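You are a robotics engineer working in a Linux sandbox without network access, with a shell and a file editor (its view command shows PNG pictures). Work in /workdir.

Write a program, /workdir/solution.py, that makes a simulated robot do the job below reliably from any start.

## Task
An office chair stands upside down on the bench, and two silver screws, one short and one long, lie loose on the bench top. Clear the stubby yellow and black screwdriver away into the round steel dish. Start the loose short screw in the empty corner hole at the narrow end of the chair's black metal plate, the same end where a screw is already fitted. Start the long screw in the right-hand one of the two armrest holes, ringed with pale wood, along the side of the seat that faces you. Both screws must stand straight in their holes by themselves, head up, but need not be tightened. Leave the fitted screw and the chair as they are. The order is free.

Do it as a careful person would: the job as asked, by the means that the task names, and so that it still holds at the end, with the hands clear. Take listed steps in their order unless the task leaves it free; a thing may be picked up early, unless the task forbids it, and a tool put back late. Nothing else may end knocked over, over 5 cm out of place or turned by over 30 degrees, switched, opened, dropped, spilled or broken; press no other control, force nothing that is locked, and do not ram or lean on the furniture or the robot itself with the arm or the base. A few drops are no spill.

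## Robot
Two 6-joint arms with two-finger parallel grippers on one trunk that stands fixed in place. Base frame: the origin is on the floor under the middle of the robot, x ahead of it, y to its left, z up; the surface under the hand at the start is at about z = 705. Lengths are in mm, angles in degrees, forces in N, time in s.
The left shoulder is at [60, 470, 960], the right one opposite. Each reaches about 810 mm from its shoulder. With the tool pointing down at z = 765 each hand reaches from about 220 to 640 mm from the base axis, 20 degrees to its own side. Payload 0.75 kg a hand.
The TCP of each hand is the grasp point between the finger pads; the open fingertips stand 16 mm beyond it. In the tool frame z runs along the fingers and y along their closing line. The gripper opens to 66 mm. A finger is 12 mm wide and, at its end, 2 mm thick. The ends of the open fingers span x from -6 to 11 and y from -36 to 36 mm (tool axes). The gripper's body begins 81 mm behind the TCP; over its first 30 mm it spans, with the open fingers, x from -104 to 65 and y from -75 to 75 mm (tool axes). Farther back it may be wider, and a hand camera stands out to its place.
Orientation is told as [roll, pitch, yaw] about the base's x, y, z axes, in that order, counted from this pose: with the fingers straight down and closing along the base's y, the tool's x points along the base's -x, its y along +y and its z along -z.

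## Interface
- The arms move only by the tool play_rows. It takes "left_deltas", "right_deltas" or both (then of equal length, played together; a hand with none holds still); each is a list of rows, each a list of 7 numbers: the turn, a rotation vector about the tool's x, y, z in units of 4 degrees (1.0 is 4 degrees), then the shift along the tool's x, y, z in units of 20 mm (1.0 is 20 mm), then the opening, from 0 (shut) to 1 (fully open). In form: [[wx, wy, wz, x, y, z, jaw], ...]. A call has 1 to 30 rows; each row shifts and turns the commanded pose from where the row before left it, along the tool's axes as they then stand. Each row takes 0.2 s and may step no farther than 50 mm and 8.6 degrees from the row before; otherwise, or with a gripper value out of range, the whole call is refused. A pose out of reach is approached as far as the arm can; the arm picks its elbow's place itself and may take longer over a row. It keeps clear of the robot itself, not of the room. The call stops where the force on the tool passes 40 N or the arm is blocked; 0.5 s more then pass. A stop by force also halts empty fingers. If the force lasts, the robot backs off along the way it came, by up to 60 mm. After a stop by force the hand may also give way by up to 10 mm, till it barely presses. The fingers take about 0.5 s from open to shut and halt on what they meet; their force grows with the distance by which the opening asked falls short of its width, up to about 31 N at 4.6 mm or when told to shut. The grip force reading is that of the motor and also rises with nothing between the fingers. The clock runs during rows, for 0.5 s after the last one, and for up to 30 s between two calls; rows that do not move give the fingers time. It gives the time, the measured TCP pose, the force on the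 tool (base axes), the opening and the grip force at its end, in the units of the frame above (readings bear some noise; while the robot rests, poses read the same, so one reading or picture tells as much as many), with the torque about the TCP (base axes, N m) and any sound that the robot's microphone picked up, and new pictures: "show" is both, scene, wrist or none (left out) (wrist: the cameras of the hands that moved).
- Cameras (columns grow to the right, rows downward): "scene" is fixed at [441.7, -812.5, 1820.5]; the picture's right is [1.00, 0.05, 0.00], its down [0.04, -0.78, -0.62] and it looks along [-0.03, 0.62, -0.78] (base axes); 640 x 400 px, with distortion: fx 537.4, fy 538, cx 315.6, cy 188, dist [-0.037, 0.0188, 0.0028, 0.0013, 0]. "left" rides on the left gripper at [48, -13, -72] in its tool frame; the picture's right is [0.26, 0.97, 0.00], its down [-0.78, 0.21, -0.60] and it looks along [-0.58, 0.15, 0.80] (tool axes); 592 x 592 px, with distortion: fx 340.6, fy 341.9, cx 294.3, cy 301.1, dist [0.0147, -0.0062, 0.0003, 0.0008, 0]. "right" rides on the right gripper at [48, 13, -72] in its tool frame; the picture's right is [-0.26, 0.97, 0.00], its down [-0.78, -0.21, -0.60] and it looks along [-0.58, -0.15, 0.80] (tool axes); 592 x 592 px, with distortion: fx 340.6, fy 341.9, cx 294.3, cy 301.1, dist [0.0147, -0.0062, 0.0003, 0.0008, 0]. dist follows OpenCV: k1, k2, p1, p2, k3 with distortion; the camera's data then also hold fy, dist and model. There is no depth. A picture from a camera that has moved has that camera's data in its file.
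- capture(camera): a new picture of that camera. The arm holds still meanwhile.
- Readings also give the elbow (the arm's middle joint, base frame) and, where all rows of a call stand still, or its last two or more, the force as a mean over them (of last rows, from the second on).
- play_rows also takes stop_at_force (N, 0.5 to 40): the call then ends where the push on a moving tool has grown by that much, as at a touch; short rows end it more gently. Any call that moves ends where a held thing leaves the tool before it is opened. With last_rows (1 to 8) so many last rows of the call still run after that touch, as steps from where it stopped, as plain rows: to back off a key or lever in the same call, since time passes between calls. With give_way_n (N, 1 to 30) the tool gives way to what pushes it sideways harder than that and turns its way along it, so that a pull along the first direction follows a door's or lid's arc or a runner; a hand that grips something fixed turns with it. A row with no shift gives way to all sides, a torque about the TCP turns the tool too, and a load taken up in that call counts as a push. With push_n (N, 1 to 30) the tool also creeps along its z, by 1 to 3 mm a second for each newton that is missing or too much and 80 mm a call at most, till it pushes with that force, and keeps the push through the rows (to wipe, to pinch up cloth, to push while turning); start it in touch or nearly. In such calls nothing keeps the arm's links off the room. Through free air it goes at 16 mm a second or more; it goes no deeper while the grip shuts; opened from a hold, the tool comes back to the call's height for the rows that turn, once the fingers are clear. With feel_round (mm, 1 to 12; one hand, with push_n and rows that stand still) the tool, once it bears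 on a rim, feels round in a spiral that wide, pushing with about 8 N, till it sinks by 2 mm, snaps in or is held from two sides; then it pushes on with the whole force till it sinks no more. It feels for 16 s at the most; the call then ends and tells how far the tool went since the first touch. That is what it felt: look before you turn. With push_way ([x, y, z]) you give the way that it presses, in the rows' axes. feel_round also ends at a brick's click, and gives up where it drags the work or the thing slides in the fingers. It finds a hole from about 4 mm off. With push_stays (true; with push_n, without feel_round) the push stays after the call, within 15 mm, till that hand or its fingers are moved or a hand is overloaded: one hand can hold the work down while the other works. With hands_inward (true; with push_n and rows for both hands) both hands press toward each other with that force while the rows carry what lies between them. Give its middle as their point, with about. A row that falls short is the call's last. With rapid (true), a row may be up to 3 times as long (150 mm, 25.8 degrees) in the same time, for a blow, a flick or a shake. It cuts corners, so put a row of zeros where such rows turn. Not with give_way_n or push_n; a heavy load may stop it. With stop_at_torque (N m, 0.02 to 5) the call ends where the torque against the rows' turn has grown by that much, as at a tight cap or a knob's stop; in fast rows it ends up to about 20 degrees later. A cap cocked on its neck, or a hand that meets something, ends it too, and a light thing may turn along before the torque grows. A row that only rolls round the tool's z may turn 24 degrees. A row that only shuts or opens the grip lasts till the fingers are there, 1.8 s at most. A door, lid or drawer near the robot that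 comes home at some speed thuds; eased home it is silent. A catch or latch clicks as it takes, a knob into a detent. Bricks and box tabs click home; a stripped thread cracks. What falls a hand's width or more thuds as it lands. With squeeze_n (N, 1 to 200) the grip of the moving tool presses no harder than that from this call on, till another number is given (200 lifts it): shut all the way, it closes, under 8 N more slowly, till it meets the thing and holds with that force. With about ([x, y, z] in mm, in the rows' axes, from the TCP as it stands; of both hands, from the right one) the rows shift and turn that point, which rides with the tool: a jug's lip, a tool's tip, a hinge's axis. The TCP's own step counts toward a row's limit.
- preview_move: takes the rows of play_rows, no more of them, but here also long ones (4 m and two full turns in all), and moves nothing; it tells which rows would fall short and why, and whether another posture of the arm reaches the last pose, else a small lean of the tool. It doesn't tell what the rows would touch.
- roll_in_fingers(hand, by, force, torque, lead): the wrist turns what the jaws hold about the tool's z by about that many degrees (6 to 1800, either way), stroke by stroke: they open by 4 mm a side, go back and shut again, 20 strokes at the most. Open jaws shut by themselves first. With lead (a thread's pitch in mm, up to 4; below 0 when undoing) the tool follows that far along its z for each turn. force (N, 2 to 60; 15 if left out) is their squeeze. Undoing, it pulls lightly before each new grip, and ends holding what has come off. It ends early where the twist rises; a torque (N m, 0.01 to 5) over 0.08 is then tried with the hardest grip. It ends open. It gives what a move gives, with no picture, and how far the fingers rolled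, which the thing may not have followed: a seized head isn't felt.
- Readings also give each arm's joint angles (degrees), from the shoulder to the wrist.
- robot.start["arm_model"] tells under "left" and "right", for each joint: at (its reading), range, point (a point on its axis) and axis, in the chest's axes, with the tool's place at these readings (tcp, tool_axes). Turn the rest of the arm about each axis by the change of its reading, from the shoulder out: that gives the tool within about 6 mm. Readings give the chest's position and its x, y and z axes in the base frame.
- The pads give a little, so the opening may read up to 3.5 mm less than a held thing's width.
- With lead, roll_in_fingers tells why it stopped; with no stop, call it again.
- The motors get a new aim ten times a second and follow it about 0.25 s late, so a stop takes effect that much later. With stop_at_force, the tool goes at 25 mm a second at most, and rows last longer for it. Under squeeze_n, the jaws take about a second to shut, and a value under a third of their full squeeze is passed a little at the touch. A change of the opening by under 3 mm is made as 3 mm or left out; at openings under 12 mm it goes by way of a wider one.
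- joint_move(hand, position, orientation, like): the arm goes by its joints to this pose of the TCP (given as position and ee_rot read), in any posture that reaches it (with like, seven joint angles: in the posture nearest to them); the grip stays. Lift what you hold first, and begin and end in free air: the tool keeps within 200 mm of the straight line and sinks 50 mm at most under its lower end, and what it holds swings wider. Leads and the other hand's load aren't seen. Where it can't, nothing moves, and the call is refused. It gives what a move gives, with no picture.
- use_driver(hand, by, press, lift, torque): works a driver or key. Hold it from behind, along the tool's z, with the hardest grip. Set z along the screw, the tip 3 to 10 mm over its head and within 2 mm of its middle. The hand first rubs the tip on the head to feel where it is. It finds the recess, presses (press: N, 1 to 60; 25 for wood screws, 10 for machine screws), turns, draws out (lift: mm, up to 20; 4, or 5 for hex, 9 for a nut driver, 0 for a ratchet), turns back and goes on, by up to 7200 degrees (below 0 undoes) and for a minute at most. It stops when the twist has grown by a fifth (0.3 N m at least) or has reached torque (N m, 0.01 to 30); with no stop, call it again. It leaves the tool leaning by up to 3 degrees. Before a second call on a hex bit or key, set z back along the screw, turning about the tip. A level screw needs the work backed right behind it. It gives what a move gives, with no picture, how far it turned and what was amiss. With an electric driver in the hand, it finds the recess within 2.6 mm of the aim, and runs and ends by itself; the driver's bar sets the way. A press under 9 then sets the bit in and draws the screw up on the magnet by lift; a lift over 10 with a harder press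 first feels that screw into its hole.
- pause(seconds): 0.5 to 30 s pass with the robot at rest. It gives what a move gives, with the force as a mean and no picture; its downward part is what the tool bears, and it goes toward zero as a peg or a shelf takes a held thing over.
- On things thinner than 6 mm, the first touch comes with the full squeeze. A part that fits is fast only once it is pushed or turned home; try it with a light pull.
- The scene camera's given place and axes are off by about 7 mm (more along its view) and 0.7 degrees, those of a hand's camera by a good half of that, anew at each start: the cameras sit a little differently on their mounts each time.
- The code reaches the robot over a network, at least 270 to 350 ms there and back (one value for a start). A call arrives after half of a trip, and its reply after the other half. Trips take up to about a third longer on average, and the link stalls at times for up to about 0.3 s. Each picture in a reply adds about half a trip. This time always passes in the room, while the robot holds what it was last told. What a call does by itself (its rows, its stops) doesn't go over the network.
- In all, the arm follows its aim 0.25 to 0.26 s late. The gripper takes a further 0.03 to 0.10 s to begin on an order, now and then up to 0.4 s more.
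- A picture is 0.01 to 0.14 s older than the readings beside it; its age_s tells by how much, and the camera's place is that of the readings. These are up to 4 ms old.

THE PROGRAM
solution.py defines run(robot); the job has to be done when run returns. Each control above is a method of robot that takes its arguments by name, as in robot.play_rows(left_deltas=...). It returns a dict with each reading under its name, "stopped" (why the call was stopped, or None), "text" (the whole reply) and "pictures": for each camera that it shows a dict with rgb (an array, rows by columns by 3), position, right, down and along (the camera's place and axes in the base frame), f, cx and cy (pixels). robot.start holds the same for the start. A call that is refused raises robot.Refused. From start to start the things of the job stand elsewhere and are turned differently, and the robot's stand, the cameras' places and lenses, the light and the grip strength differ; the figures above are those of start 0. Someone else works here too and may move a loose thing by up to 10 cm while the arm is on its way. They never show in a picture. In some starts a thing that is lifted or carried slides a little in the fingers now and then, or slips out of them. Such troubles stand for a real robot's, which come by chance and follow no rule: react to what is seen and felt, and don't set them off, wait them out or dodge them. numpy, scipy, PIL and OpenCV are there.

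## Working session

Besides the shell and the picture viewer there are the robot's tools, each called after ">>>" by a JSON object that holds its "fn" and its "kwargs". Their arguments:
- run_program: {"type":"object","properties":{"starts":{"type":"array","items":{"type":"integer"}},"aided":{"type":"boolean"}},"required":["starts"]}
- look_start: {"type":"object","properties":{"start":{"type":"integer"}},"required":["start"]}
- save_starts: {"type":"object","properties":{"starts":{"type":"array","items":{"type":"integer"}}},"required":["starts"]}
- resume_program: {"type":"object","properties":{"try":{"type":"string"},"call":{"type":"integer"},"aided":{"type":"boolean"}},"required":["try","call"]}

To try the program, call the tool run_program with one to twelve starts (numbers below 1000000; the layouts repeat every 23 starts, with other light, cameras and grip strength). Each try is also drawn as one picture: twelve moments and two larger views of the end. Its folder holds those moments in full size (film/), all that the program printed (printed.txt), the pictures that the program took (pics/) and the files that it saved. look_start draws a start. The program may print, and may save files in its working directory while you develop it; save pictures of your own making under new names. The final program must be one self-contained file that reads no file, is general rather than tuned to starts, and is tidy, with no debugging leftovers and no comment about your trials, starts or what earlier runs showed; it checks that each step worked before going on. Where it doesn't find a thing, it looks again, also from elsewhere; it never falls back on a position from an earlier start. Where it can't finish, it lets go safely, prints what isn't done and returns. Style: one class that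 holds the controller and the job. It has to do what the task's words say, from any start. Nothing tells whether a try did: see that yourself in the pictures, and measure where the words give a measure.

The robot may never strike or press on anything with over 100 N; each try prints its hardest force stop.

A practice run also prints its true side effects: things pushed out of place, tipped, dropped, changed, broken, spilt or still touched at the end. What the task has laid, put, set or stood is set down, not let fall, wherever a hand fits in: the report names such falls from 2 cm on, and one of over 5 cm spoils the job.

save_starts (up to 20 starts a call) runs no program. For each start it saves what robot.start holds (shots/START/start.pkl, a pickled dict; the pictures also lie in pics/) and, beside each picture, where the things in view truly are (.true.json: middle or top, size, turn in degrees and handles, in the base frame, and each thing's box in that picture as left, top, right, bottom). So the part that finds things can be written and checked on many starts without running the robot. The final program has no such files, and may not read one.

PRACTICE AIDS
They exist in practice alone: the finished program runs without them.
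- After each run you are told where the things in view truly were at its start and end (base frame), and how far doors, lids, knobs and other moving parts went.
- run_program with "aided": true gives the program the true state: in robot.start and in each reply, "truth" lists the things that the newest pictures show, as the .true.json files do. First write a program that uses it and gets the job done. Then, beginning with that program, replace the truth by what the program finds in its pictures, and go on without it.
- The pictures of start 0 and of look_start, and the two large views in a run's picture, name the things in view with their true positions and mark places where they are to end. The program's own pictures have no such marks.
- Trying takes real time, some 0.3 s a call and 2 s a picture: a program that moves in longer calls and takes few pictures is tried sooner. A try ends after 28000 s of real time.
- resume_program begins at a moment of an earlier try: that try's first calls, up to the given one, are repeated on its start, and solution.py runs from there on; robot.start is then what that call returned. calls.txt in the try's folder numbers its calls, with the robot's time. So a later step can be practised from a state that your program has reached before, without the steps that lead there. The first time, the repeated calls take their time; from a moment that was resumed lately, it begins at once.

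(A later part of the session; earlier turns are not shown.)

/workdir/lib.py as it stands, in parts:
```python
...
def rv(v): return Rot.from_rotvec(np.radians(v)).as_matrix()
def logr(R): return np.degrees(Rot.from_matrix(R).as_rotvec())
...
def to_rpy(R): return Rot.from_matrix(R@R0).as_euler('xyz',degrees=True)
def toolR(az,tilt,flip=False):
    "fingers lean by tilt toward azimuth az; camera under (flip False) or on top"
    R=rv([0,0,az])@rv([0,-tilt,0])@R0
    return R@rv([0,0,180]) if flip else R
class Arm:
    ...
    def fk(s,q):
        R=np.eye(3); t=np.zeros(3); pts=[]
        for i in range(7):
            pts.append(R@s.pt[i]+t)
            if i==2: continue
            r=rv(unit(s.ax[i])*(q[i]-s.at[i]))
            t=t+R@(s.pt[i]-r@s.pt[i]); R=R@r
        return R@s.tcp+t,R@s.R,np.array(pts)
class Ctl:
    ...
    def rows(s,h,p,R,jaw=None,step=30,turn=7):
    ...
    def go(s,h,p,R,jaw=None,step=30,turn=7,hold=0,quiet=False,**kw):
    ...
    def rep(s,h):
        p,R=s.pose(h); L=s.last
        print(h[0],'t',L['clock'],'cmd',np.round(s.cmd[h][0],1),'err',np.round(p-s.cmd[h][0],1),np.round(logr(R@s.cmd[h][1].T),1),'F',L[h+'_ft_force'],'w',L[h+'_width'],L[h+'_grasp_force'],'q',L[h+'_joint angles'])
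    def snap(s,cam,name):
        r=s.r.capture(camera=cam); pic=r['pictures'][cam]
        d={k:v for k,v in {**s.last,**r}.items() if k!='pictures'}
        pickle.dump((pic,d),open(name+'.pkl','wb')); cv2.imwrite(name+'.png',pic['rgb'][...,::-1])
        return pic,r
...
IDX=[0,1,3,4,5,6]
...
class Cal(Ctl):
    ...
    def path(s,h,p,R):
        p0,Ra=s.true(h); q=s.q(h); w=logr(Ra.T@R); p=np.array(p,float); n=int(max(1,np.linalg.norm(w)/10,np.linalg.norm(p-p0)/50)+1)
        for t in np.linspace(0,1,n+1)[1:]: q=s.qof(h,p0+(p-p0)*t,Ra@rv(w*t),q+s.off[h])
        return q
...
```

>>> {"fn": "resume_program", "kwargs": {"try": "009_start23", "call": 66, "aided": true}}

```text
start 23: the program ran to its end; ended at 224 s after 79 calls; force stops 0; side effects: seat is still touched; picture: runs/011_start23/film.png
truly, at the start (base frame, mm): stubby screwdriver middle [515.0, -56.0, 801.0], turned -17.0 degrees; screw dish middle [298.0, -227.0, 718.0], turned 56.0 degrees; short screw middle [364.0, 169.0, 710.0], turned 0.0 degrees; near left plate hole top [641.0, 80.0, 780.0], turned -102.0 degrees; long screw middle [335.0, 86.0, 710.0], turned -90.0 degrees; near right armrest hole top [510.0, -65.0, 780.0], turned -102.0 degrees; castor middle [399.0, -2.0, 1167.0], turned -102.0 degrees; castor socket middle [567.0, -296.0, 1135.0], turned to 0.0 degrees (shut 0.0, open 360.0); gas lift middle [700.0, -27.0, 1061.0], slid to -0.0 (shut -100.0, open 0.0); five-star base middle [700.0, -27.0, 1120.0], turned to -0.0 degrees (shut 0.0, open 360.0); tilt housing middle [700.0, -34.0, 840.0], turned to -0.0 degrees (shut 0.0, open 12.0); red screwdriver middle [694.0, 143.0, 800.0], turned 174.0 degrees; tilt mechanism middle [700.0, -21.0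, 803.0], turned -90.0 degrees; tension knob middle [700.0, -101.0, 852.0], turned to 360.0 degrees (shut 0.0, open 1440.0)
truly, at the end (base frame, mm): stubby screwdriver middle [513.0, -56.0, 803.0], turned 174.0 degrees; screw dish middle [298.0, -227.0, 718.0], turned 56.0 degrees; short screw middle [639.0, 82.0, 792.0], turned 159.0 degrees; near left plate hole top [641.0, 80.0, 780.0], turned -102.0 degrees; long screw middle [335.0, 86.0, 710.0], turned -90.0 degrees; near right armrest hole top [510.0, -65.0, 780.0], turned -102.0 degrees; red screwdriver middle [694.0, 143.0, 800.0], turned 173.0 degrees; short screw middle [759.0, 80.0, 779.0], turned -82.0 degrees; chair seat middle [718.0, -14.0, 745.0], turned -102.0 degrees; tilt mechanism middle [700.0, -21.0, 803.0], turned -90.0 degrees; tilt housing middle [700.0, -34.0, 840.0], turned to -0.0 degrees (shut 0.0, open 12.0); height lever middle [797.0, -3.0, 845.0], turned to -0.0 degrees (shut 0.0, open 12.0); tension knob middle [700.0, -102.0, 852.0], turned to 360.0 degrees (shut 0.0, open 1440.0); castor middle [399.0, -2.0, 1167.0], turned -102.0 degrees; gas lift middle [700.0, -28.0, 1061.0], slid to -0.2 (shut -100.0, open 0.0); castor socket middle [568.0, -297.0, 1135.0], turned to -0.0 degrees (shut 0.0, open 360.0)
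truly, parts that move: castor socket turns from 0 (shut) to 360 (open) degrees: 0 at the start, 0 to 0 on the way, -0 at the end; gas lift slides from -100 (shut) to 0 (open) mm: -0 at the start, -0.2 to -0 on the way, -0.2 at the end; five-star base turns from 0 (shut) to 360 (open) degrees: -0 at the start, -0 to -0 on the way, -0 at the end; tilt housing turns from 0 (shut) to 12 (open) degrees: -0 at the start, -0 to -0 on the way, -0 at the end; tension knob turns from 0 (shut) to 1440 (open) degrees: 360 at the start, 360 to 360 on the way, 360 at the end; height lever turns from 0 (shut) to 12 (open) degrees: -0 at the start, -0 to -0 on the way, -0 at the end
sync [-1.6  1.3 -5.7]
l 68.3 it 0 at [635.4  83.  823.4] err [ -2.2   2.1 -13.3] [ 0.6  0.6 -0.1] F [-25.2, 17.0, 3.1] w 23.3 q [33 66 31  0 55 -2]
l 69.3 it 0 at [635.3  82.5 808.4] err [ -2.3   1.6 -11.3] [ 0.8  1.1 -0.2] F [-25.5, 17.5, 7.4] w 23.3 q [33 68 30  0 54 -2]
l 70.3 it 0 at [635.3  81.8 808.5] err [-2.2  1.  -6.1] [ 0.6  0.7 -0.2] F [23.2, -15.5, 1.3] w 23.3 q [34 67 31  0 53 -2]
l 71.3 it 0 at [635.3  81.7 808.6] err [-2.3  0.9 -3.1] [ 0.4  0.5 -0.2] F [22.3, -13.6, 2.0] w 23.3 q [34 67 32  0 53 -2]
l 72.3 it 0 at [635.7  81.6 808.7] err [-1.9  0.7 -3. ] [ 0.3  0.4 -0.2] F [-17.4, 11.1, 11.8] w 23.5 q [34 67 32  0 52 -2]
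    e0 [('short', [641.0, 77.0, 792.0], 17, 134.0)]
grip 21.0 8.5 None
    f0 [('short', [641.0, 78.0, 792.0], 12, 156.0)]
[638.8  78.3 810.5]
grip 21.2 0.1 None
grip 16.0 7.2 None
    f1 [('short', [639.0, 82.0, 792.0], 17, 160.0)]
[639.1  78.3 810.3]
grip 21.6 0.1 None
grip 16.2 6.8 None
    f2 [('short', [639.0, 82.0, 792.0], 16, 159.0)]
[639.2  78.  810.5]
grip 21.4 0.0 None
grip 16.6 5.3 None
    f3 [('short', [642.0, 80.0, 793.0], 2, 167.0)]
[641.4  79.1 810.6]
grip 21.6 0.0 None
grip 18.3 8.2 None
    f4 [('short', [639.0, 81.0, 793.0], 15, 162.0)]
[638.8  78.  810.5]
grip 21.4 0.0 None
grip 18.1 8.7 None
    f5 [('short', [639.0, 82.0, 792.0], 17, 164.0)]
[639.5  77.7 810.5]
grip 21.2 0.0 None
grip 16.0 8.0 None
    f6 [('short', [639.0, 81.0, 792.0], 13, 162.0)]
[639.1  78.4 810.6]
grip 21.0 0.0 None
grip 16.2 6.0 None
    f7 [('short', [640.0, 81.0, 792.0], 14, 161.0)]
[639.1  78.4 810.7]
grip 21.0 0.1 None
grip 17.6 8.0 None
    f8 [('short', [639.0, 82.0, 792.0], 18, 155.0)]
[639.5  78.2 810.6]
grip 21.4 0.0 None
grip 16.6 8.6 None
    f9 [('short', [639.0, 82.0, 792.0], 19, 160.0)]
[639.   78.7 810.6]
grip 21.4 0.1 None
grip 16.4 6.7 None
    f10 [('short', [639.0, 82.0, 792.0], 18, 160.0)]
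[639.2  78.3 810.5]
grip 21.6 0.1 None
grip 16.4 6.0 None
    f11 [('short', [639.0, 82.0, 792.0], 18, 161.0)]
[639.6  77.7 810.3]
grip 21.2 0.1 None
grip 16.4 6.5 None
    f12 [('short', [639.0, 82.0, 792.0], 19, 162.0)]
[639.   78.7 810.2]
grip 21.0 0.0 None
grip 16.2 6.1 None
    f13 [('short', [639.0, 82.0, 792.0], 19, 158.0)]
[639.1  78.3 810.6]
grip 21.4 0.1 None
    d1 [('short', [639.0, 82.0, 792.0], 20, 159.0)]
```

```bash
cd /workdir; cat > dev/lag.py <<'E'
import sys,pickle,numpy as np
sys.path.insert(0,'/workdir')
from lib import *
np.set_printoptions(suppress=True,linewidth=200,precision=2)
for s in (0,23,46):
  log,st=pickle.load(open(f'runs/005_start{s}/log.pkl','rb'))
  for h in ('left','right'):
    A=Arm(st,h); D=[]; prev=None
    for l in log:
        if l['h']!=h: continue
        q=l['q']; qm=A.ik(*l['pose'],q); qc=A.ik(*l['cmd'],qm)
        if prev is not None and abs(q[5])>12:
            p0,R0_=prev; p1,R1=l['cmd']; w=logr(R0_.T@R1); qb=A.ik(p0+(p1-p0)*.8,R0_@rv(w*.8),qc)
            P=A.fk(q)[2]; D.append((qc-qb,qm-qc,np.linalg.norm(P[5,:2]-P[0,:2])))
        prev=l['cmd']
    d=np.array([x[0] for x in D]);e=np.array([x[1] for x in D]);r=np.array([x[2] for x in D])
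    print(s,h,' | '.join('j%d +:%.2f(%.2f) -:%.2f(%.2f)'%(j,e[d[:,j]>.5,j].mean(),e[d[:,j]>.5,j].std(),e[d[:,j]<-.5,j].mean(),e[d[:,j]<-.5,j].std()) for j in (0,1,3,5,6)))
    if s==0:
      for sg in (1,-1): k=d[:,1]*sg>.5; o=np.argsort(r[k]); print('   ',sg,list(zip(r[k][o].round().astype(int).tolist(),e[k,1][o].round(2).tolist())))
E
python3 dev/lag.py 2>/dev/null
```

```text
0 left j0 +:0.75(0.39) -:1.31(0.51) | j1 +:1.57(2.12) -:4.58(2.07) | j3 +:-3.85(2.40) -:-2.88(2.63) | j5 +:4.86(2.96) -:3.17(3.20) | j6 +:1.43(2.15) -:3.71(3.80)
    1 [(362, -0.52), (396, -0.83), (400, -0.73), (412, 1.98), (429, -0.81), (433, -0.9), (465, 2.56), (518, 2.71), (521, 4.71), (524, 2.72), (525, 3.26), (570, 4.75)]
    -1 [(338, 0.95), (366, 1.33), (382, 6.63), (432, 5.76), (481, 6.29), (491, 4.78), (491, 4.92), (529, 5.99)]
0 right j0 +:-0.11(0.11) -:0.16(0.12) | j1 +:-0.42(0.29) -:1.61(0.16) | j3 +:-0.56(0.10) -:0.37(0.29) | j5 +:-0.09(0.28) -:0.46(0.17) | j6 +:-0.34(0.27) -:0.01(0.45)
    1 [(431, -0.74), (433, 0.17), (437, -0.44), (439, -0.66), (465, -0.53), (474, -0.54), (486, -0.41), (536, -0.61), (538, -0.02)]
    -1 [(367, 1.44), (439, 1.55), (471, 1.83)]
23 left j0 +:0.78(0.46) -:1.26(0.50) | j1 +:1.43(2.02) -:4.55(2.12) | j3 +:-3.92(2.51) -:-2.76(2.36) | j5 +:4.80(2.75) -:3.17(3.38) | j6 +:1.49(1.98) -:3.67(3.81)
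23 right j0 +:-0.05(0.09) -:0.20(0.08) | j1 +:-0.38(0.28) -:1.41(0.26) | j3 +:-0.37(0.10) -:0.40(0.25) | j5 +:-0.11(0.27) -:0.44(0.16) | j6 +:-0.19(0.27) -:0.23(0.18)
46 left j0 +:-0.06(0.28) -:0.66(0.31) | j1 +:2.33(2.72) -:5.37(2.48) | j3 +:-5.97(3.53) -:-5.22(4.03) | j5 +:6.40(3.46) -:4.02(4.09) | j6 +:-0.49(2.84) -:2.81(3.78)
46 right j0 +:-0.13(0.07) -:0.14(0.12) | j1 +:-0.36(0.25) -:1.46(0.34) | j3 +:-0.70(0.47) -:0.39(0.14) | j5 +:-0.19(0.17) -:0.55(0.35) | j6 +:-0.29(0.29) -:-0.00(0.37)
```

```bash
cd /workdir; python3 -c "
from lib import *
np.set_printoptions(suppress=True,linewidth=200,precision=1)
log,st=pickle.load(open('runs/005_start23/log.pkl','rb'))
for i,l in enumerate(log[:40]):
    if i>10 and i<27 or i>37: print(i,l['pose'][0]-l['cmd'][0],logr(l['pose'][1]@l['cmd'][1].T),l['q'][IDX])
"; cat > solution.py <<'E'
import sys,os
sys.path.insert(0,'/workdir')
from lib import *
np.set_printoptions(suppress=True,linewidth=200)
def run(robot):
    c=Ctl(robot); h='left'
    def extra(): print('   >>',[l for l in c.last['text'].split('\n') if not l.startswith(('right_','left_','chest','clock','left joints'))])
    def shot(p,az,tilt,roll=0):
        c.go(h,p,toolR(az,tilt)@rv([0,0,roll])); extra()
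    for a in [((330,170,900),-25,0),((350,150,780),-45,20),((350,150,780),-45,35),((350,150,830),-45,35,30),((350,150,830),-45,35,90),((350,150,830),-45,35,175),((400,150,860),-45,35,175)]: shot(*a)
    c.go(h,[330,170,900],toolR(-45,0)@rv([0,0,90])); c.go(h,[330,170,900],toolR(-45,0))
    for p,R in (([250,100,850],toolR(0,0)),([200,100,750],toolR(0,0)),([285,36,722],toolR(-22,34,True)),([700,100,850],toolR(0,0))):
        old=c.cmd[h]; rows=c.rows(h,p,R); c.cmd[h]=old
        r=robot.preview_move(left_deltas=rows); print({k:v for k,v in r.items() if k!='pictures'})
    p=np.array([400,200,880.]);R=toolR(-45,10)
    c.last=robot.joint_move(hand=h,position=list(p),orientation=[float(x) for x in to_rpy(R)]); c.cmd[h]=(p,R); c.rep(h); extra()
    c.go(h,p,R); c.go(h,p,R);c.go(h,p+[0,0,30],R);c.go(h,p,R)
    c.go(h,[590,130,880],toolR(-35,0)); extra()
    c.go(h,[500,180,880],toolR(-35,0)); extra()
E
```

```text
11 [ 2.2 -1.1  4.9] [-0.4 -0.5  0.5] [ 47.8  31.6 100.1  -0.2  47.7   3.4]
12 [-0.6  2.3 -7.5] [1.  0.5 0.2] [ 48.4  26.4 117.1  -5.   17.8   8. ]
13 [-1.2  1.3 -6.8] [ 4.6  4.9 -0. ] [ 48.5  25.1 123.9 -29.2   3.1  32.3]
14 [-0.2 -0.2 -8.8] [ 4.8  4.7 -0.2] [ 48.6  17.4 123.   -8.3  11.5 -19.1]
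15 [ 1.2 -0.8 -7.5] [4.7 4.5 0. ] [ 48.6  17.3 122.9  -9.5  11.4 -47.6]
16 [ 1.6 -1.5 -6.9] [ 4.5  4.4 -0.2] [ 48.6  17.3 122.9  -8.9  11.3 -78.3]
17 [ 1.6 -1.6 -6.5] [4.4 4.5 0. ] [  48.6   17.2  122.9   -8.7   11.3 -108.3]
18 [ 1.7 -1.6 -5.9] [4.5 4.4 0.1] [  48.6   17.2  122.9   -8.8   11.4 -138.2]
19 [ 1.9 -2.  -5.2] [ 4.3  4.3 -0.2] [  48.6   17.1  122.8   -8.6   11.2 -163.7]
20 [-6.6 -4.9 -7.4] [4.  3.7 0.2] [  44.2   17.2  115.2    0.4   17.9 -176.1]
21 [-6.3 -6.8 -8.4] [ 3.6  3.4 -0. ] [  41.3   22.9  103.8  -10.2   23.8 -160.8]
22 [ -5.7  -6.7 -11.8] [3.7 3.4 0.1] [  37.3   31.6   89.2   -4.4   29.2 -169.7]
23 [ -8.   -5.2 -18. ] [3.7 3.5 0.2] [  35.1   43.3   70.7   -1.7   35.9 -174. ]
24 [ -7.1  -5.3 -21.6] [3.8 3.5 0.1] [  34.4   55.    50.9   -1.    44.2 -175.4]
25 [ -6.7  -1.7 -40.5] [5.2 5.2 0.5] [  34.8   46.2   69.1   -2.2   36.9 -138.8]
26 [ -8.5  -2.  -37.6] [5.1 5.1 0.3] [ 35.3  45.8  64.6  -1.8  51.8 -98.8]
38 [-1.  -7.6 -9.2] [5.2 4.1 0.5] [48.9 20.6 95.1 -0.2 70.8 49.5]
39 [  3.4 -17.7  -4.4] [4.7 3.9 0.4] [47.8  6.5 98.4 -0.2 81.2 48.2]
```

>>> {"fn": "run_program", "kwargs": {"starts": [23]}}

```text
start 23: the program ran to its end; ended at 32 s after 20 calls; force stops 0; side effects: none; picture: runs/012_start23/film.png
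truly, at the start (base frame, mm): stubby screwdriver middle [515.0, -56.0, 801.0], turned -17.0 degrees; screw dish middle [298.0, -227.0, 718.0], turned 56.0 degrees; short screw middle [364.0, 169.0, 710.0], turned 0.0 degrees; near left plate hole top [641.0, 80.0, 780.0], turned -102.0 degrees; long screw middle [335.0, 86.0, 710.0], turned -90.0 degrees; near right armrest hole top [510.0, -65.0, 780.0], turned -102.0 degrees; castor middle [399.0, -2.0, 1167.0], turned -102.0 degrees; castor socket middle [567.0, -296.0, 1135.0], turned to 0.0 degrees (shut 0.0, open 360.0); gas lift middle [700.0, -27.0, 1061.0], slid to -0.0 (shut -100.0, open 0.0); five-star base middle [700.0, -27.0, 1120.0], turned to -0.0 degrees (shut 0.0, open 360.0); tilt housing middle [700.0, -34.0, 840.0], turned to -0.0 degrees (shut 0.0, open 12.0); red screwdriver middle [694.0, 143.0, 800.0], turned 174.0 degrees; tilt mechanism middle [700.0, -21.0, 803.0], turned -90.0 degrees; tension knob middle [700.0, -101.0, 852.0], turned to 360.0 degrees (shut 0.0, open 1440.0)
truly, at the end (base frame, mm): stubby screwdriver middle [515.0, -56.0, 801.0], turned -17.0 degrees; screw dish middle [298.0, -227.0, 718.0], turned 56.0 degrees; short screw middle [364.0, 169.0, 710.0], turned 0.0 degrees; near left plate hole top [641.0, 80.0, 780.0], turned -102.0 degrees; long screw middle [335.0, 86.0, 710.0], turned -90.0 degrees; near right armrest hole top [510.0, -65.0, 780.0], turned -102.0 degrees; castor middle [399.0, -2.0, 1167.0], turned -102.0 degrees; castor socket middle [567.0, -296.0, 1135.0], turned to 0.0 degrees (shut 0.0, open 360.0); red screwdriver middle [694.0, 143.0, 800.0], turned 174.0 degrees; short screw middle [759.0, 80.0, 779.0], turned -82.0 degrees; chair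 seat middle [718.0, -13.0, 745.0], turned -102.0 degrees; tilt mechanism middle [700.0, -21.0, 803.0], turned -90.0 degrees; tilt housing middle [700.0, -34.0, 840.0], turned to -0.0 degrees (shut 0.0, open 12.0); tension knob middle [700.0, -101.0, 852.0], turned to 360.0 degrees (shut 0.0, open 1440.0); height lever middle [797.0, -2.0, 845.0], turned to -0.0 degrees (shut 0.0, open 12.0); gas lift middle [700.0, -27.0, 1061.0], slid to -0.0 (shut -100.0, open 0.0)
truly, parts that move: castor socket turns from 0 (shut) to 360 (open) degrees: 0 at the start, 0 to 0 on the way, 0 at the end; gas lift slides from -100 (shut) to 0 (open) mm: -0 at the start, -0 to -0 on the way, -0 at the end; five-star base turns from 0 (shut) to 360 (open) degrees: -0 at the start, -0 to -0 on the way, -0 at the end; tilt housing turns from 0 (shut) to 12 (open) degrees: -0 at the start, -0 to -0 on the way, -0 at the end; tension knob turns from 0 (shut) to 1440 (open) degrees: 360 at the start, 360 to 360 on the way, 360 at the end; height lever turns from 0 (shut) to 12 (open) degrees: -0 at the start, -0 to -0 on the way, -0 at the end
ped': None, 'text': "left hand would fall short: row 8 (row 8: the arm would meet the robot's body; short by 22.0 mm and 5.0 degrees; no clear posture reaches the last pose from here; it does with the tool turned by [0.0, 15.0, 1.0] degrees about the base axes)", 'left hand would fall short': "row 8 (row 8: the arm would meet the robot's body; short by 22.0 mm and 5.0 degrees; no clear posture reaches the last pose from here; it does with the tool turned by [0.0, 15.0, 1.0] degrees about the base axes)"}
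{'stopped': None, 'text': "left hand would fall short: row 15, 16, 17, 18, 19, 20, 21, 22, 23 (row 15: the arm would meet the robot's body; short by 6.0 mm and 4.0 degrees; no clear posture reaches the last pose from here)", 'left hand would fall short': "row 15, 16, 17, 18, 19, 20, 21, 22, 23 (row 15: the arm would meet the robot's body; short by 6.0 mm and 4.0 degrees; no clear posture reaches the last pose from here)"}
{'stopped': None, 'text': 'left hand would fall short: row 8, 9, 10, 11, 12, 13 (row 8: the arm is stretched; short by 28.0 mm and 3.0 degrees; no clear posture reaches the last pose from here)', 'left hand would fall short': 'row 8, 9, 10, 11, 12, 13 (row 8: the arm is stretched; short by 28.0 mm and 3.0 degrees; no clear posture reaches the last pose from here)'}
l t 23.6 cmd [400. 200. 880.] err [ -4.3   1.7 -15.8] [ 1.6  1.8 -0.3] F [12.2, -9.5, -3.7] w 65.9 0.1 q [38.1, 18.6, 0.0, 104.3, 1.5, 49.6, -8.1]
   >> []
l t 24.6 cmd [400. 200. 880.] err [ -4.    1.7 -15.6] [ 1.5  1.8 -0.3] F [8.5, -7.7, -2.9] w 65.9 0.1 q [38.1, 18.6, 0.0, 104.4, 1.5, 49.5, -8.2]
l t 25.6 cmd [400. 200. 880.] err [ -4.    1.8 -15.5] [ 1.5  1.8 -0.3] F [8.3, -7.2, -2.8] w 65.9 0.0 q [38.1, 18.5, 0.0, 104.4, 1.5, 49.5, -8.2]
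l t 26.5 cmd [400. 200. 910.] err [ -5.8   2.9 -20. ] [ 1.6  2.  -0.3] F [-0.8, -0.2, -8.0] w 65.9 0.0 q [38.1, 15.9, 0.0, 102.8, 1.5, 54.1, -8.2]
l t 27.5 cmd [400. 200. 880.] err [-2.2  0.3  0.5] [ 0.3  0.3 -0.3] F [1.1, -1.1, 6.7] w 65.9 0.0 q [38.0, 16.4, 0.0, 104.4, 1.5, 49.8, -8.2]
l t 29.9 cmd [590. 130. 880.] err [-33.4  12.7 -18.8] [ 0.1  0.7 -1.8] F [3.9, -3.2, 0.1] w 65.9 0.0 q [33.3, 67.0, 0.0, 15.6, 0.3, 98.0, -3.5]
   >> ['left hand out of reach, approached as far as the arm can: row 7 (row 7: joint 2 at its end (1 is at the shoulder); short by 30.0 mm and 2.0 degrees)']
l t 31.8 cmd [500. 180. 880.] err [-30.4  16.  -26.4] [ 0.5  1.2 -1.4] F [17.2, -11.5, -3.3] w 65.9 0.0 q [33.7, 35.2, 0.0, 77.8, 0.3, 68.3, -2.9]
   >> []
```

```bash
cd /workdir; ls; cat lib.py; cat solution.py; head -c 2500 runs/012_start23/printed.txt
```

```text
__pycache__
dev
lib.py
m.png
m2.png
m_left.png
m_right.png
m_scene.png
mont.py
pics
runs
shots
solution.py
start0
tab.py
import numpy as np, cv2, pickle
from scipy.spatial.transform import Rotation as Rot
R0=np.diag([-1.,1.,-1.])
def unit(v):
    v=np.asarray(v,float); return v/np.linalg.norm(v)
def rv(v): return Rot.from_rotvec(np.radians(v)).as_matrix()
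def logr(R): return np.degrees(Rot.from_matrix(R).as_rotvec())
def from_rpy(a): return Rot.from_euler('xyz',a,degrees=True).as_matrix()@R0
def to_rpy(R): return Rot.from_matrix(R@R0).as_euler('xyz',degrees=True)
def toolR(az,tilt,flip=False):
    "fingers lean by tilt toward azimuth az; camera under (flip False) or on top"
    R=rv([0,0,az])@rv([0,-tilt,0])@R0
    return R@rv([0,0,180]) if flip else R
class Arm:
    def __init__(s,start,hand):
        m=start['arm_model'][hand]; s.m=m; s.hand=hand
        s.c=np.array(start['chest position']); s.A=np.array(start['chest axes']).T
        s.at=np.array(m['at']); s.pt=np.array(m['point'])@s.A.T+s.c; s.ax=np.array(m['axis'])@s.A.T
        s.tcp=s.A@np.array(m['tcp'])+s.c; s.R=s.A@np.array(m['tool_axes']).T
    def fk(s,q):
        R=np.eye(3); t=np.zeros(3); pts=[]
        for i in range(7):
            pts.append(R@s.pt[i]+t)
            if i==2: continue
            r=rv(unit(s.ax[i])*(q[i]-s.at[i]))
            t=t+R@(s.pt[i]-r@s.pt[i]); R=R@r
        return R@s.tcp+t,R@s.R,np.array(pts)
class Ctl:
    def __init__(s,robot):
        s.r=robot; s.last=robot.start; s.cmd={}; s.jaw={}; s.n=0
        for h in ('left','right'):
            s.cmd[h]=s.pose(h); s.jaw[h]=min(1,s.last[h+'_width']/66)
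    def pose(s,h): return np.array(s.last[h+'_position'],float),from_rpy(s.last[h+'_ee_rot'])
    def rows(s,h,p,R,jaw=None,step=30,turn=7):
        p0,Ra=s.cmd[h]; p=np.asarray(p,float)
        w=logr(Ra.T@R); n=max(1,int(np.ceil(max(np.linalg.norm(p-p0)/step,np.linalg.norm(w)/turn))))
        if jaw is not None: s.jaw[h]=jaw
        out=[]
        for i in range(n):
            Ri=Ra@rv(w*i/n)
            out.append([float(x) for x in (*(w/n/4),*(Ri.T@(p-p0)/n/20),s.jaw[h])])
        s.cmd[h]=(p,R); return out
    def go(s,h,p,R,jaw=None,step=30,turn=7,hold=0,quiet=False,**kw):
        rows=s.rows(h,p,R,jaw,step,turn)+[[0,0,0,0,0,0,s.jaw[h]]]*hold
        while rows:
            k=dict(kw)
            if len(rows)>30: k.pop('show',None)
            s.last=s.r.play_rows(**{h+'_deltas':rows[:30]},**k); rows=rows[30:]
            if s.last['stopped']: print('STOP',s.last['stopped']); break
        if not quiet: s.rep(h)
        return s.last
    def rep(s,h):
        p,R=s.pose(h); L=s.last
        print(h[0],'t',L['clock'],'cmd',np.round(s.cmd[h][0],1),'err',np.round(p-s.cmd[h][0],1),np.round(logr(R@s.cmd[h][1].T),1),'F',L[h+'_ft_force'],'w',L[h+'_width'],L[h+'_grasp_force'],'q',L[h+'_joint angles'])
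    def snap(s,cam,name):
        r=s.r.capture(camera=cam); pic=r['pictures'][cam]
        d={k:v for k,v in {**s.last,**r}.items() if k!='pictures'}
        pickle.dump((pic,d),open(name+'.pkl','wb')); cv2.imwrite(name+'.png',pic['rgb'][...,::-1])
        return pic,r
def truth(rep,name):
    T=rep['truth']
    return [t for t in T if t['name']==name]
def _jac(s,q):
    R=np.eye(3); t=np.zeros(3); P=[];A=[]
    for i in range(7):
        if i==2: continue
        a=unit(s.ax[i]); P.append(R@s.pt[i]+t); A.append(R@a)
        r=rv(a*(q[i]-s.at[i])); t=t+R@(s.pt[i]-r@s.pt[i]); R=R@r
    p=R@s.tcp+t; P=np.array(P);A=np.array(A)
    return p,R@s.R,np.vstack([np.cross(A,p-P).T*np.pi/180,A.T])
Arm.jac=_jac
IDX=[0,1,3,4,5,6]
def _ik(s,p,R,q):
    q=np.array(q,float)
    for _ in range(60):
        p0,Ra,J=s.jac(q); e=np.r_[p-p0,logr(R@Ra.T)]
        if np.abs(e).max()<1e-4: break
        d=np.linalg.solve(J.T@J+1e-4*np.eye(6),J.T@e); d*=min(1,15/np.abs(d).max())
        q[IDX]+=d
    return q
Arm.ik=_ik

class Cal(Ctl):
    "controller in true coordinates with a play model"
    def __init__(s,robot,off,gauge=None):
        super().__init__(robot); s.off={h:np.insert(np.array(off[h],float),2,0) for h in off}; s.gauge=gauge
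        s.A={h:Arm(robot.start if 'arm_model' in robot.start else pickle.load(open('/workdir/shots/0/start.pkl','rb')),h) for h in off}
        s.lag={h:np.array([[.15,.55,0,.3,0,.15,0],[-.15,-1.7,0,-.3,-.2,-.45,-.2]]) for h in off}
    def q(s,h): return s.A[h].ik(*s.pose(h),s.last[h+'_joint angles'])
    def g(s,p):
        if s.gauge is None: return 0
        x=p-[450,0,750]; G=np.array(s.gauge); return G[:3]+np.cross(np.radians(G[3:6]),x)+G[6]*x/100
    def true(s,h):
        p,R,_=s.A[h].fk(s.q(h)+s.off[h]); return p+s.g(p),R
    def qof(s,h,p,R,q0=None):
        p=np.array(p,float); q=s.q(h)+s.off[h] if q0 is None else q0
        return s.A[h].ik(p-s.g(p),R,q)-s.off[h]
    def path(s,h,p,R):
        p0,Ra=s.true(h); q=s.q(h); w=logr(Ra.T@R); p=np.array(p,float); n=int(max(1,np.linalg.norm(w)/10,np.linalg.norm(p-p0)/50)+1)
        for t in np.linspace(0,1,n+1)[1:]: q=s.qof(h,p0+(p-p0)*t,Ra@rv(w*t),q+s.off[h])
        return q
    def to(s,h,p,R,tol=None,tries=6,**kw):
        qs=s.path(h,p,R); A=s.A[h]
        for it in range(tries if tol else 1):
            qm=s.q(h); qc=A.ik(*s.cmd[h],qm); d=qs-qm
            lead=np.where(d>0,s.lag[h][0],s.lag[h][1]); lead=np.where(np.abs(d)<[.03,.04,1,.06,.15,.1,.2],qc-qm,lead)
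            qc=qs+lead; s.go(h,*A.fk(qc)[:2],quiet=True,**kw)
            if s.last['stopped']: break
            qn=s.q(h)
            pt,Rt=s.true(h); e=pt-p
            if tol and np.linalg.norm(e)<tol: break
        pt,Rt=s.true(h)
        print(h[0],s.last['clock'],'it',it,'at',pt.round(1),'err',(pt-p).round(1),logr(Rt@R.T).round(1),'F',s.last[h+'_ft_force'],'w',s.last[h+'_width'],'q',s.q(h)[IDX].round().astype(int))
    def grip(s,h,jaw,**kw):
        s.jaw[h]=jaw; s.last=s.r.play_rows(**{h+'_deltas':[[0,0,0,0,0,0,jaw]]},**kw); print('grip',s.last[h+'_width'],s.last[h+'_grasp_force'],s.last['stopped'])
    def tell(s,cam,name,what):
        pic,r=s.snap(cam,name)
        print('   ',name,[(t['name'][:5],t['centre'],t['tilt'],t['yaw']) for t in r['truth'] if t['name']==what and t['centre'][0]<745])
        return r
def _sync(s,h):
    p,R=s.pose(h); p=p+[0,0,1]; s.last=s.r.joint_move(hand=h,position=[float(x) for x in p],orientation=[float(x) for x in to_rpy(R)],like=s.last[h+'_joint angles']); s.cmd[h]=(p,R); print('sync',s.pose(h)[0]-p)
Cal.sync=_sync
def _roll(s,h,deg,jaw=None,**kw):
    n=int(np.ceil(abs(deg)/20)); 
    s.last=s.r.play_rows(**{h+'_deltas':[[0,0,deg/n/4,0,0,0,s.jaw[h]]]*n},**kw); s.cmd[h]=(s.cmd[h][0],s.cmd[h][1]@rv([0,0,deg]))
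    if s.last['stopped']: print(s.last['stopped'])
Cal.roll=_roll
OFF23={'left':[0.54,-0.39,0.45,-0.03,-2.72,1.47],'right':[-0.7,0.03,0.07,0.5,0.16,0.43]};G23=[-4.26,1.78,1.11,-0.15,0.01,0.42,0.39]
import sys,os
sys.path.insert(0,'/workdir')
from lib import *
np.set_printoptions(suppress=True,linewidth=200)
def run(robot):
    c=Ctl(robot); h='left'
    def extra(): print('   >>',[l for l in c.last['text'].split('\n') if not l.startswith(('right_','left_','chest','clock','left joints'))])
    def shot(p,az,tilt,roll=0):
        c.go(h,p,toolR(az,tilt)@rv([0,0,roll])); extra()
    for a in [((330,170,900),-25,0),((350,150,780),-45,20),((350,150,780),-45,35),((350,150,830),-45,35,30),((350,150,830),-45,35,90),((350,150,830),-45,35,175),((400,150,860),-45,35,175)]: shot(*a)
    c.go(h,[330,170,900],toolR(-45,0)@rv([0,0,90])); c.go(h,[330,170,900],toolR(-45,0))
    for p,R in (([250,100,850],toolR(0,0)),([200,100,750],toolR(0,0)),([285,36,722],toolR(-22,34,True)),([700,100,850],toolR(0,0))):
        old=c.cmd[h]; rows=c.rows(h,p,R); c.cmd[h]=old
        r=robot.preview_move(left_deltas=rows); print({k:v for k,v in r.items() if k!='pictures'})
    p=np.array([400,200,880.]);R=toolR(-45,10)
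    c.last=robot.joint_move(hand=h,position=list(p),orientation=[float(x) for x in to_rpy(R)]); c.cmd[h]=(p,R); c.rep(h); extra()
    c.go(h,p,R); c.go(h,p,R);c.go(h,p+[0,0,30],R);c.go(h,p,R)
    c.go(h,[590,130,880],toolR(-35,0)); extra()
    c.go(h,[500,180,880],toolR(-35,0)); extra()
l t 1.7 cmd [330. 170. 900.] err [ 1.5 -0.8  6. ] [-0.5 -0.6  0.3] F [1.9, -1.7, 5.9] w 65.9 0.1 q [48.0, 14.3, 0.0, 101.4, -0.1, 63.5, 23.3]
   >> []
l t 3.5 cmd [350. 150. 780.] err [ 3.5 -3.5  7.1] [-0.4 -0.4  0.7] F [1.3, -2.1, 5.5] w 65.9 0.0 q [48.5, 24.6, 0.0, 116.6, -4.6, 18.3, 8.3]
   >> []
l t 4.8 cmd [350. 150. 780.] err [ 0.4 -2.3 -2.3] [ 3.9  4.5 -0.2] F [3.8, -8.2, -3.4] w 65.9 0.0 q [48.5, 24.7, 0.0, 123.7, -27.1, 2.9, 30.2]
   >> ["left hand out of reach, approached as far as the arm can: row 3 (row 3: the arm can't take that pose from this posture; short by 1.0 mm and 4.0 degrees)"]
l t 6.6 cmd [350. 150. 830.] err [  0.5   0.6 -10.7] [ 4.7  4.5 -0. ] F [-0.6, 0.9, -10.7] w 65.9 0.0 q [48.6, 17.6, 0.0, 123.3, -9.7, 10.9, -17.5]
   >> []
l t 9.4 cmd [350. 150. 830.] err [ -0.5  -0.4 -10. ] [ 4.7  4.9 -0.3] F [0.4, 0.2, -9.7] w 65.9 0.0 q [48.5, 17.5, 0.0, 123.1, -7.0, 11.3, -80.3]
   >> []
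l t 12.9 cmd [350. 150. 830.] err [ 1.4 -0.3 -8.2] [ 4.7  4.5 -0.2] F [1.8, -3.3, -6.0] w 65.9 0.0 q [48.5, 17.4, 0.0, 123.0, -8.7, 11.3, -163.7]
   >> []
l t 14.1 cmd [400. 150. 860.] err [-6.4 -5.  -9.5] [4.1 3.7 0.2] F [-6.6, 6.4, -0.8] w 65.9 0.0 q [44.3, 17.5, 0.0, 115.4, 0.1, 17.5, -175.8]
   >> ['left hand out of reach, approached as far as the arm can: row 2 (row 2: joint 6 at its end (1 is at the shoulder); short by 11.0 mm and 1.0 degrees)']
l t 17.6 cmd [330. 170. 900.] err [-2.  -9.2  1.1] [ 3.8  2.8 -0.1] F [-10.6, 10.5, -0.3] w 65.9 0.1 q [49.2, 18.7, 0.0, 95.9, -0.4, 70.1, -85.7]
l t 21.1 cmd [330. 170. 900.] err [-2.1 -9.7  1.4] [3.9 3.2 0.1] F [-8.1, 9.5, 0.1] w 65.9 0.1 q [49.2, 18.9, 0.0, 95.5, -0.1, 70.6, 4.2]
{'stopped': None, 'text': 'every row is in reach', 'every row is in reach': ''}
{'stopped': None, 'text': "left hand would fall short: row 8 (row 8: the arm would meet the robot's body; short by 22.0 mm and 5.0 degrees; no clear posture reaches the last pose from here; it does with the tool turned by [0.0, 15.0, 1.0] degrees about the base axes)", 'left hand would fall short': "row 8 (row 8: the arm would meet the robot's body; short by 22.0 mm and 5.0 degrees; no clear posture reaches the last pose from here; it does with the tool turned by [0.0, 15.0, 1.0] degrees about the base axes)"}
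{'stopped': None, 'text': "left hand would fall short: row 15, 16, 17, 18, 19, 20, 21, 22, 23 (row 15: the arm would meet the robot's body; short by 6.0 mm and 4.0 degrees; no clear posture reaches the last pose from here)", 'left hand would fal
```

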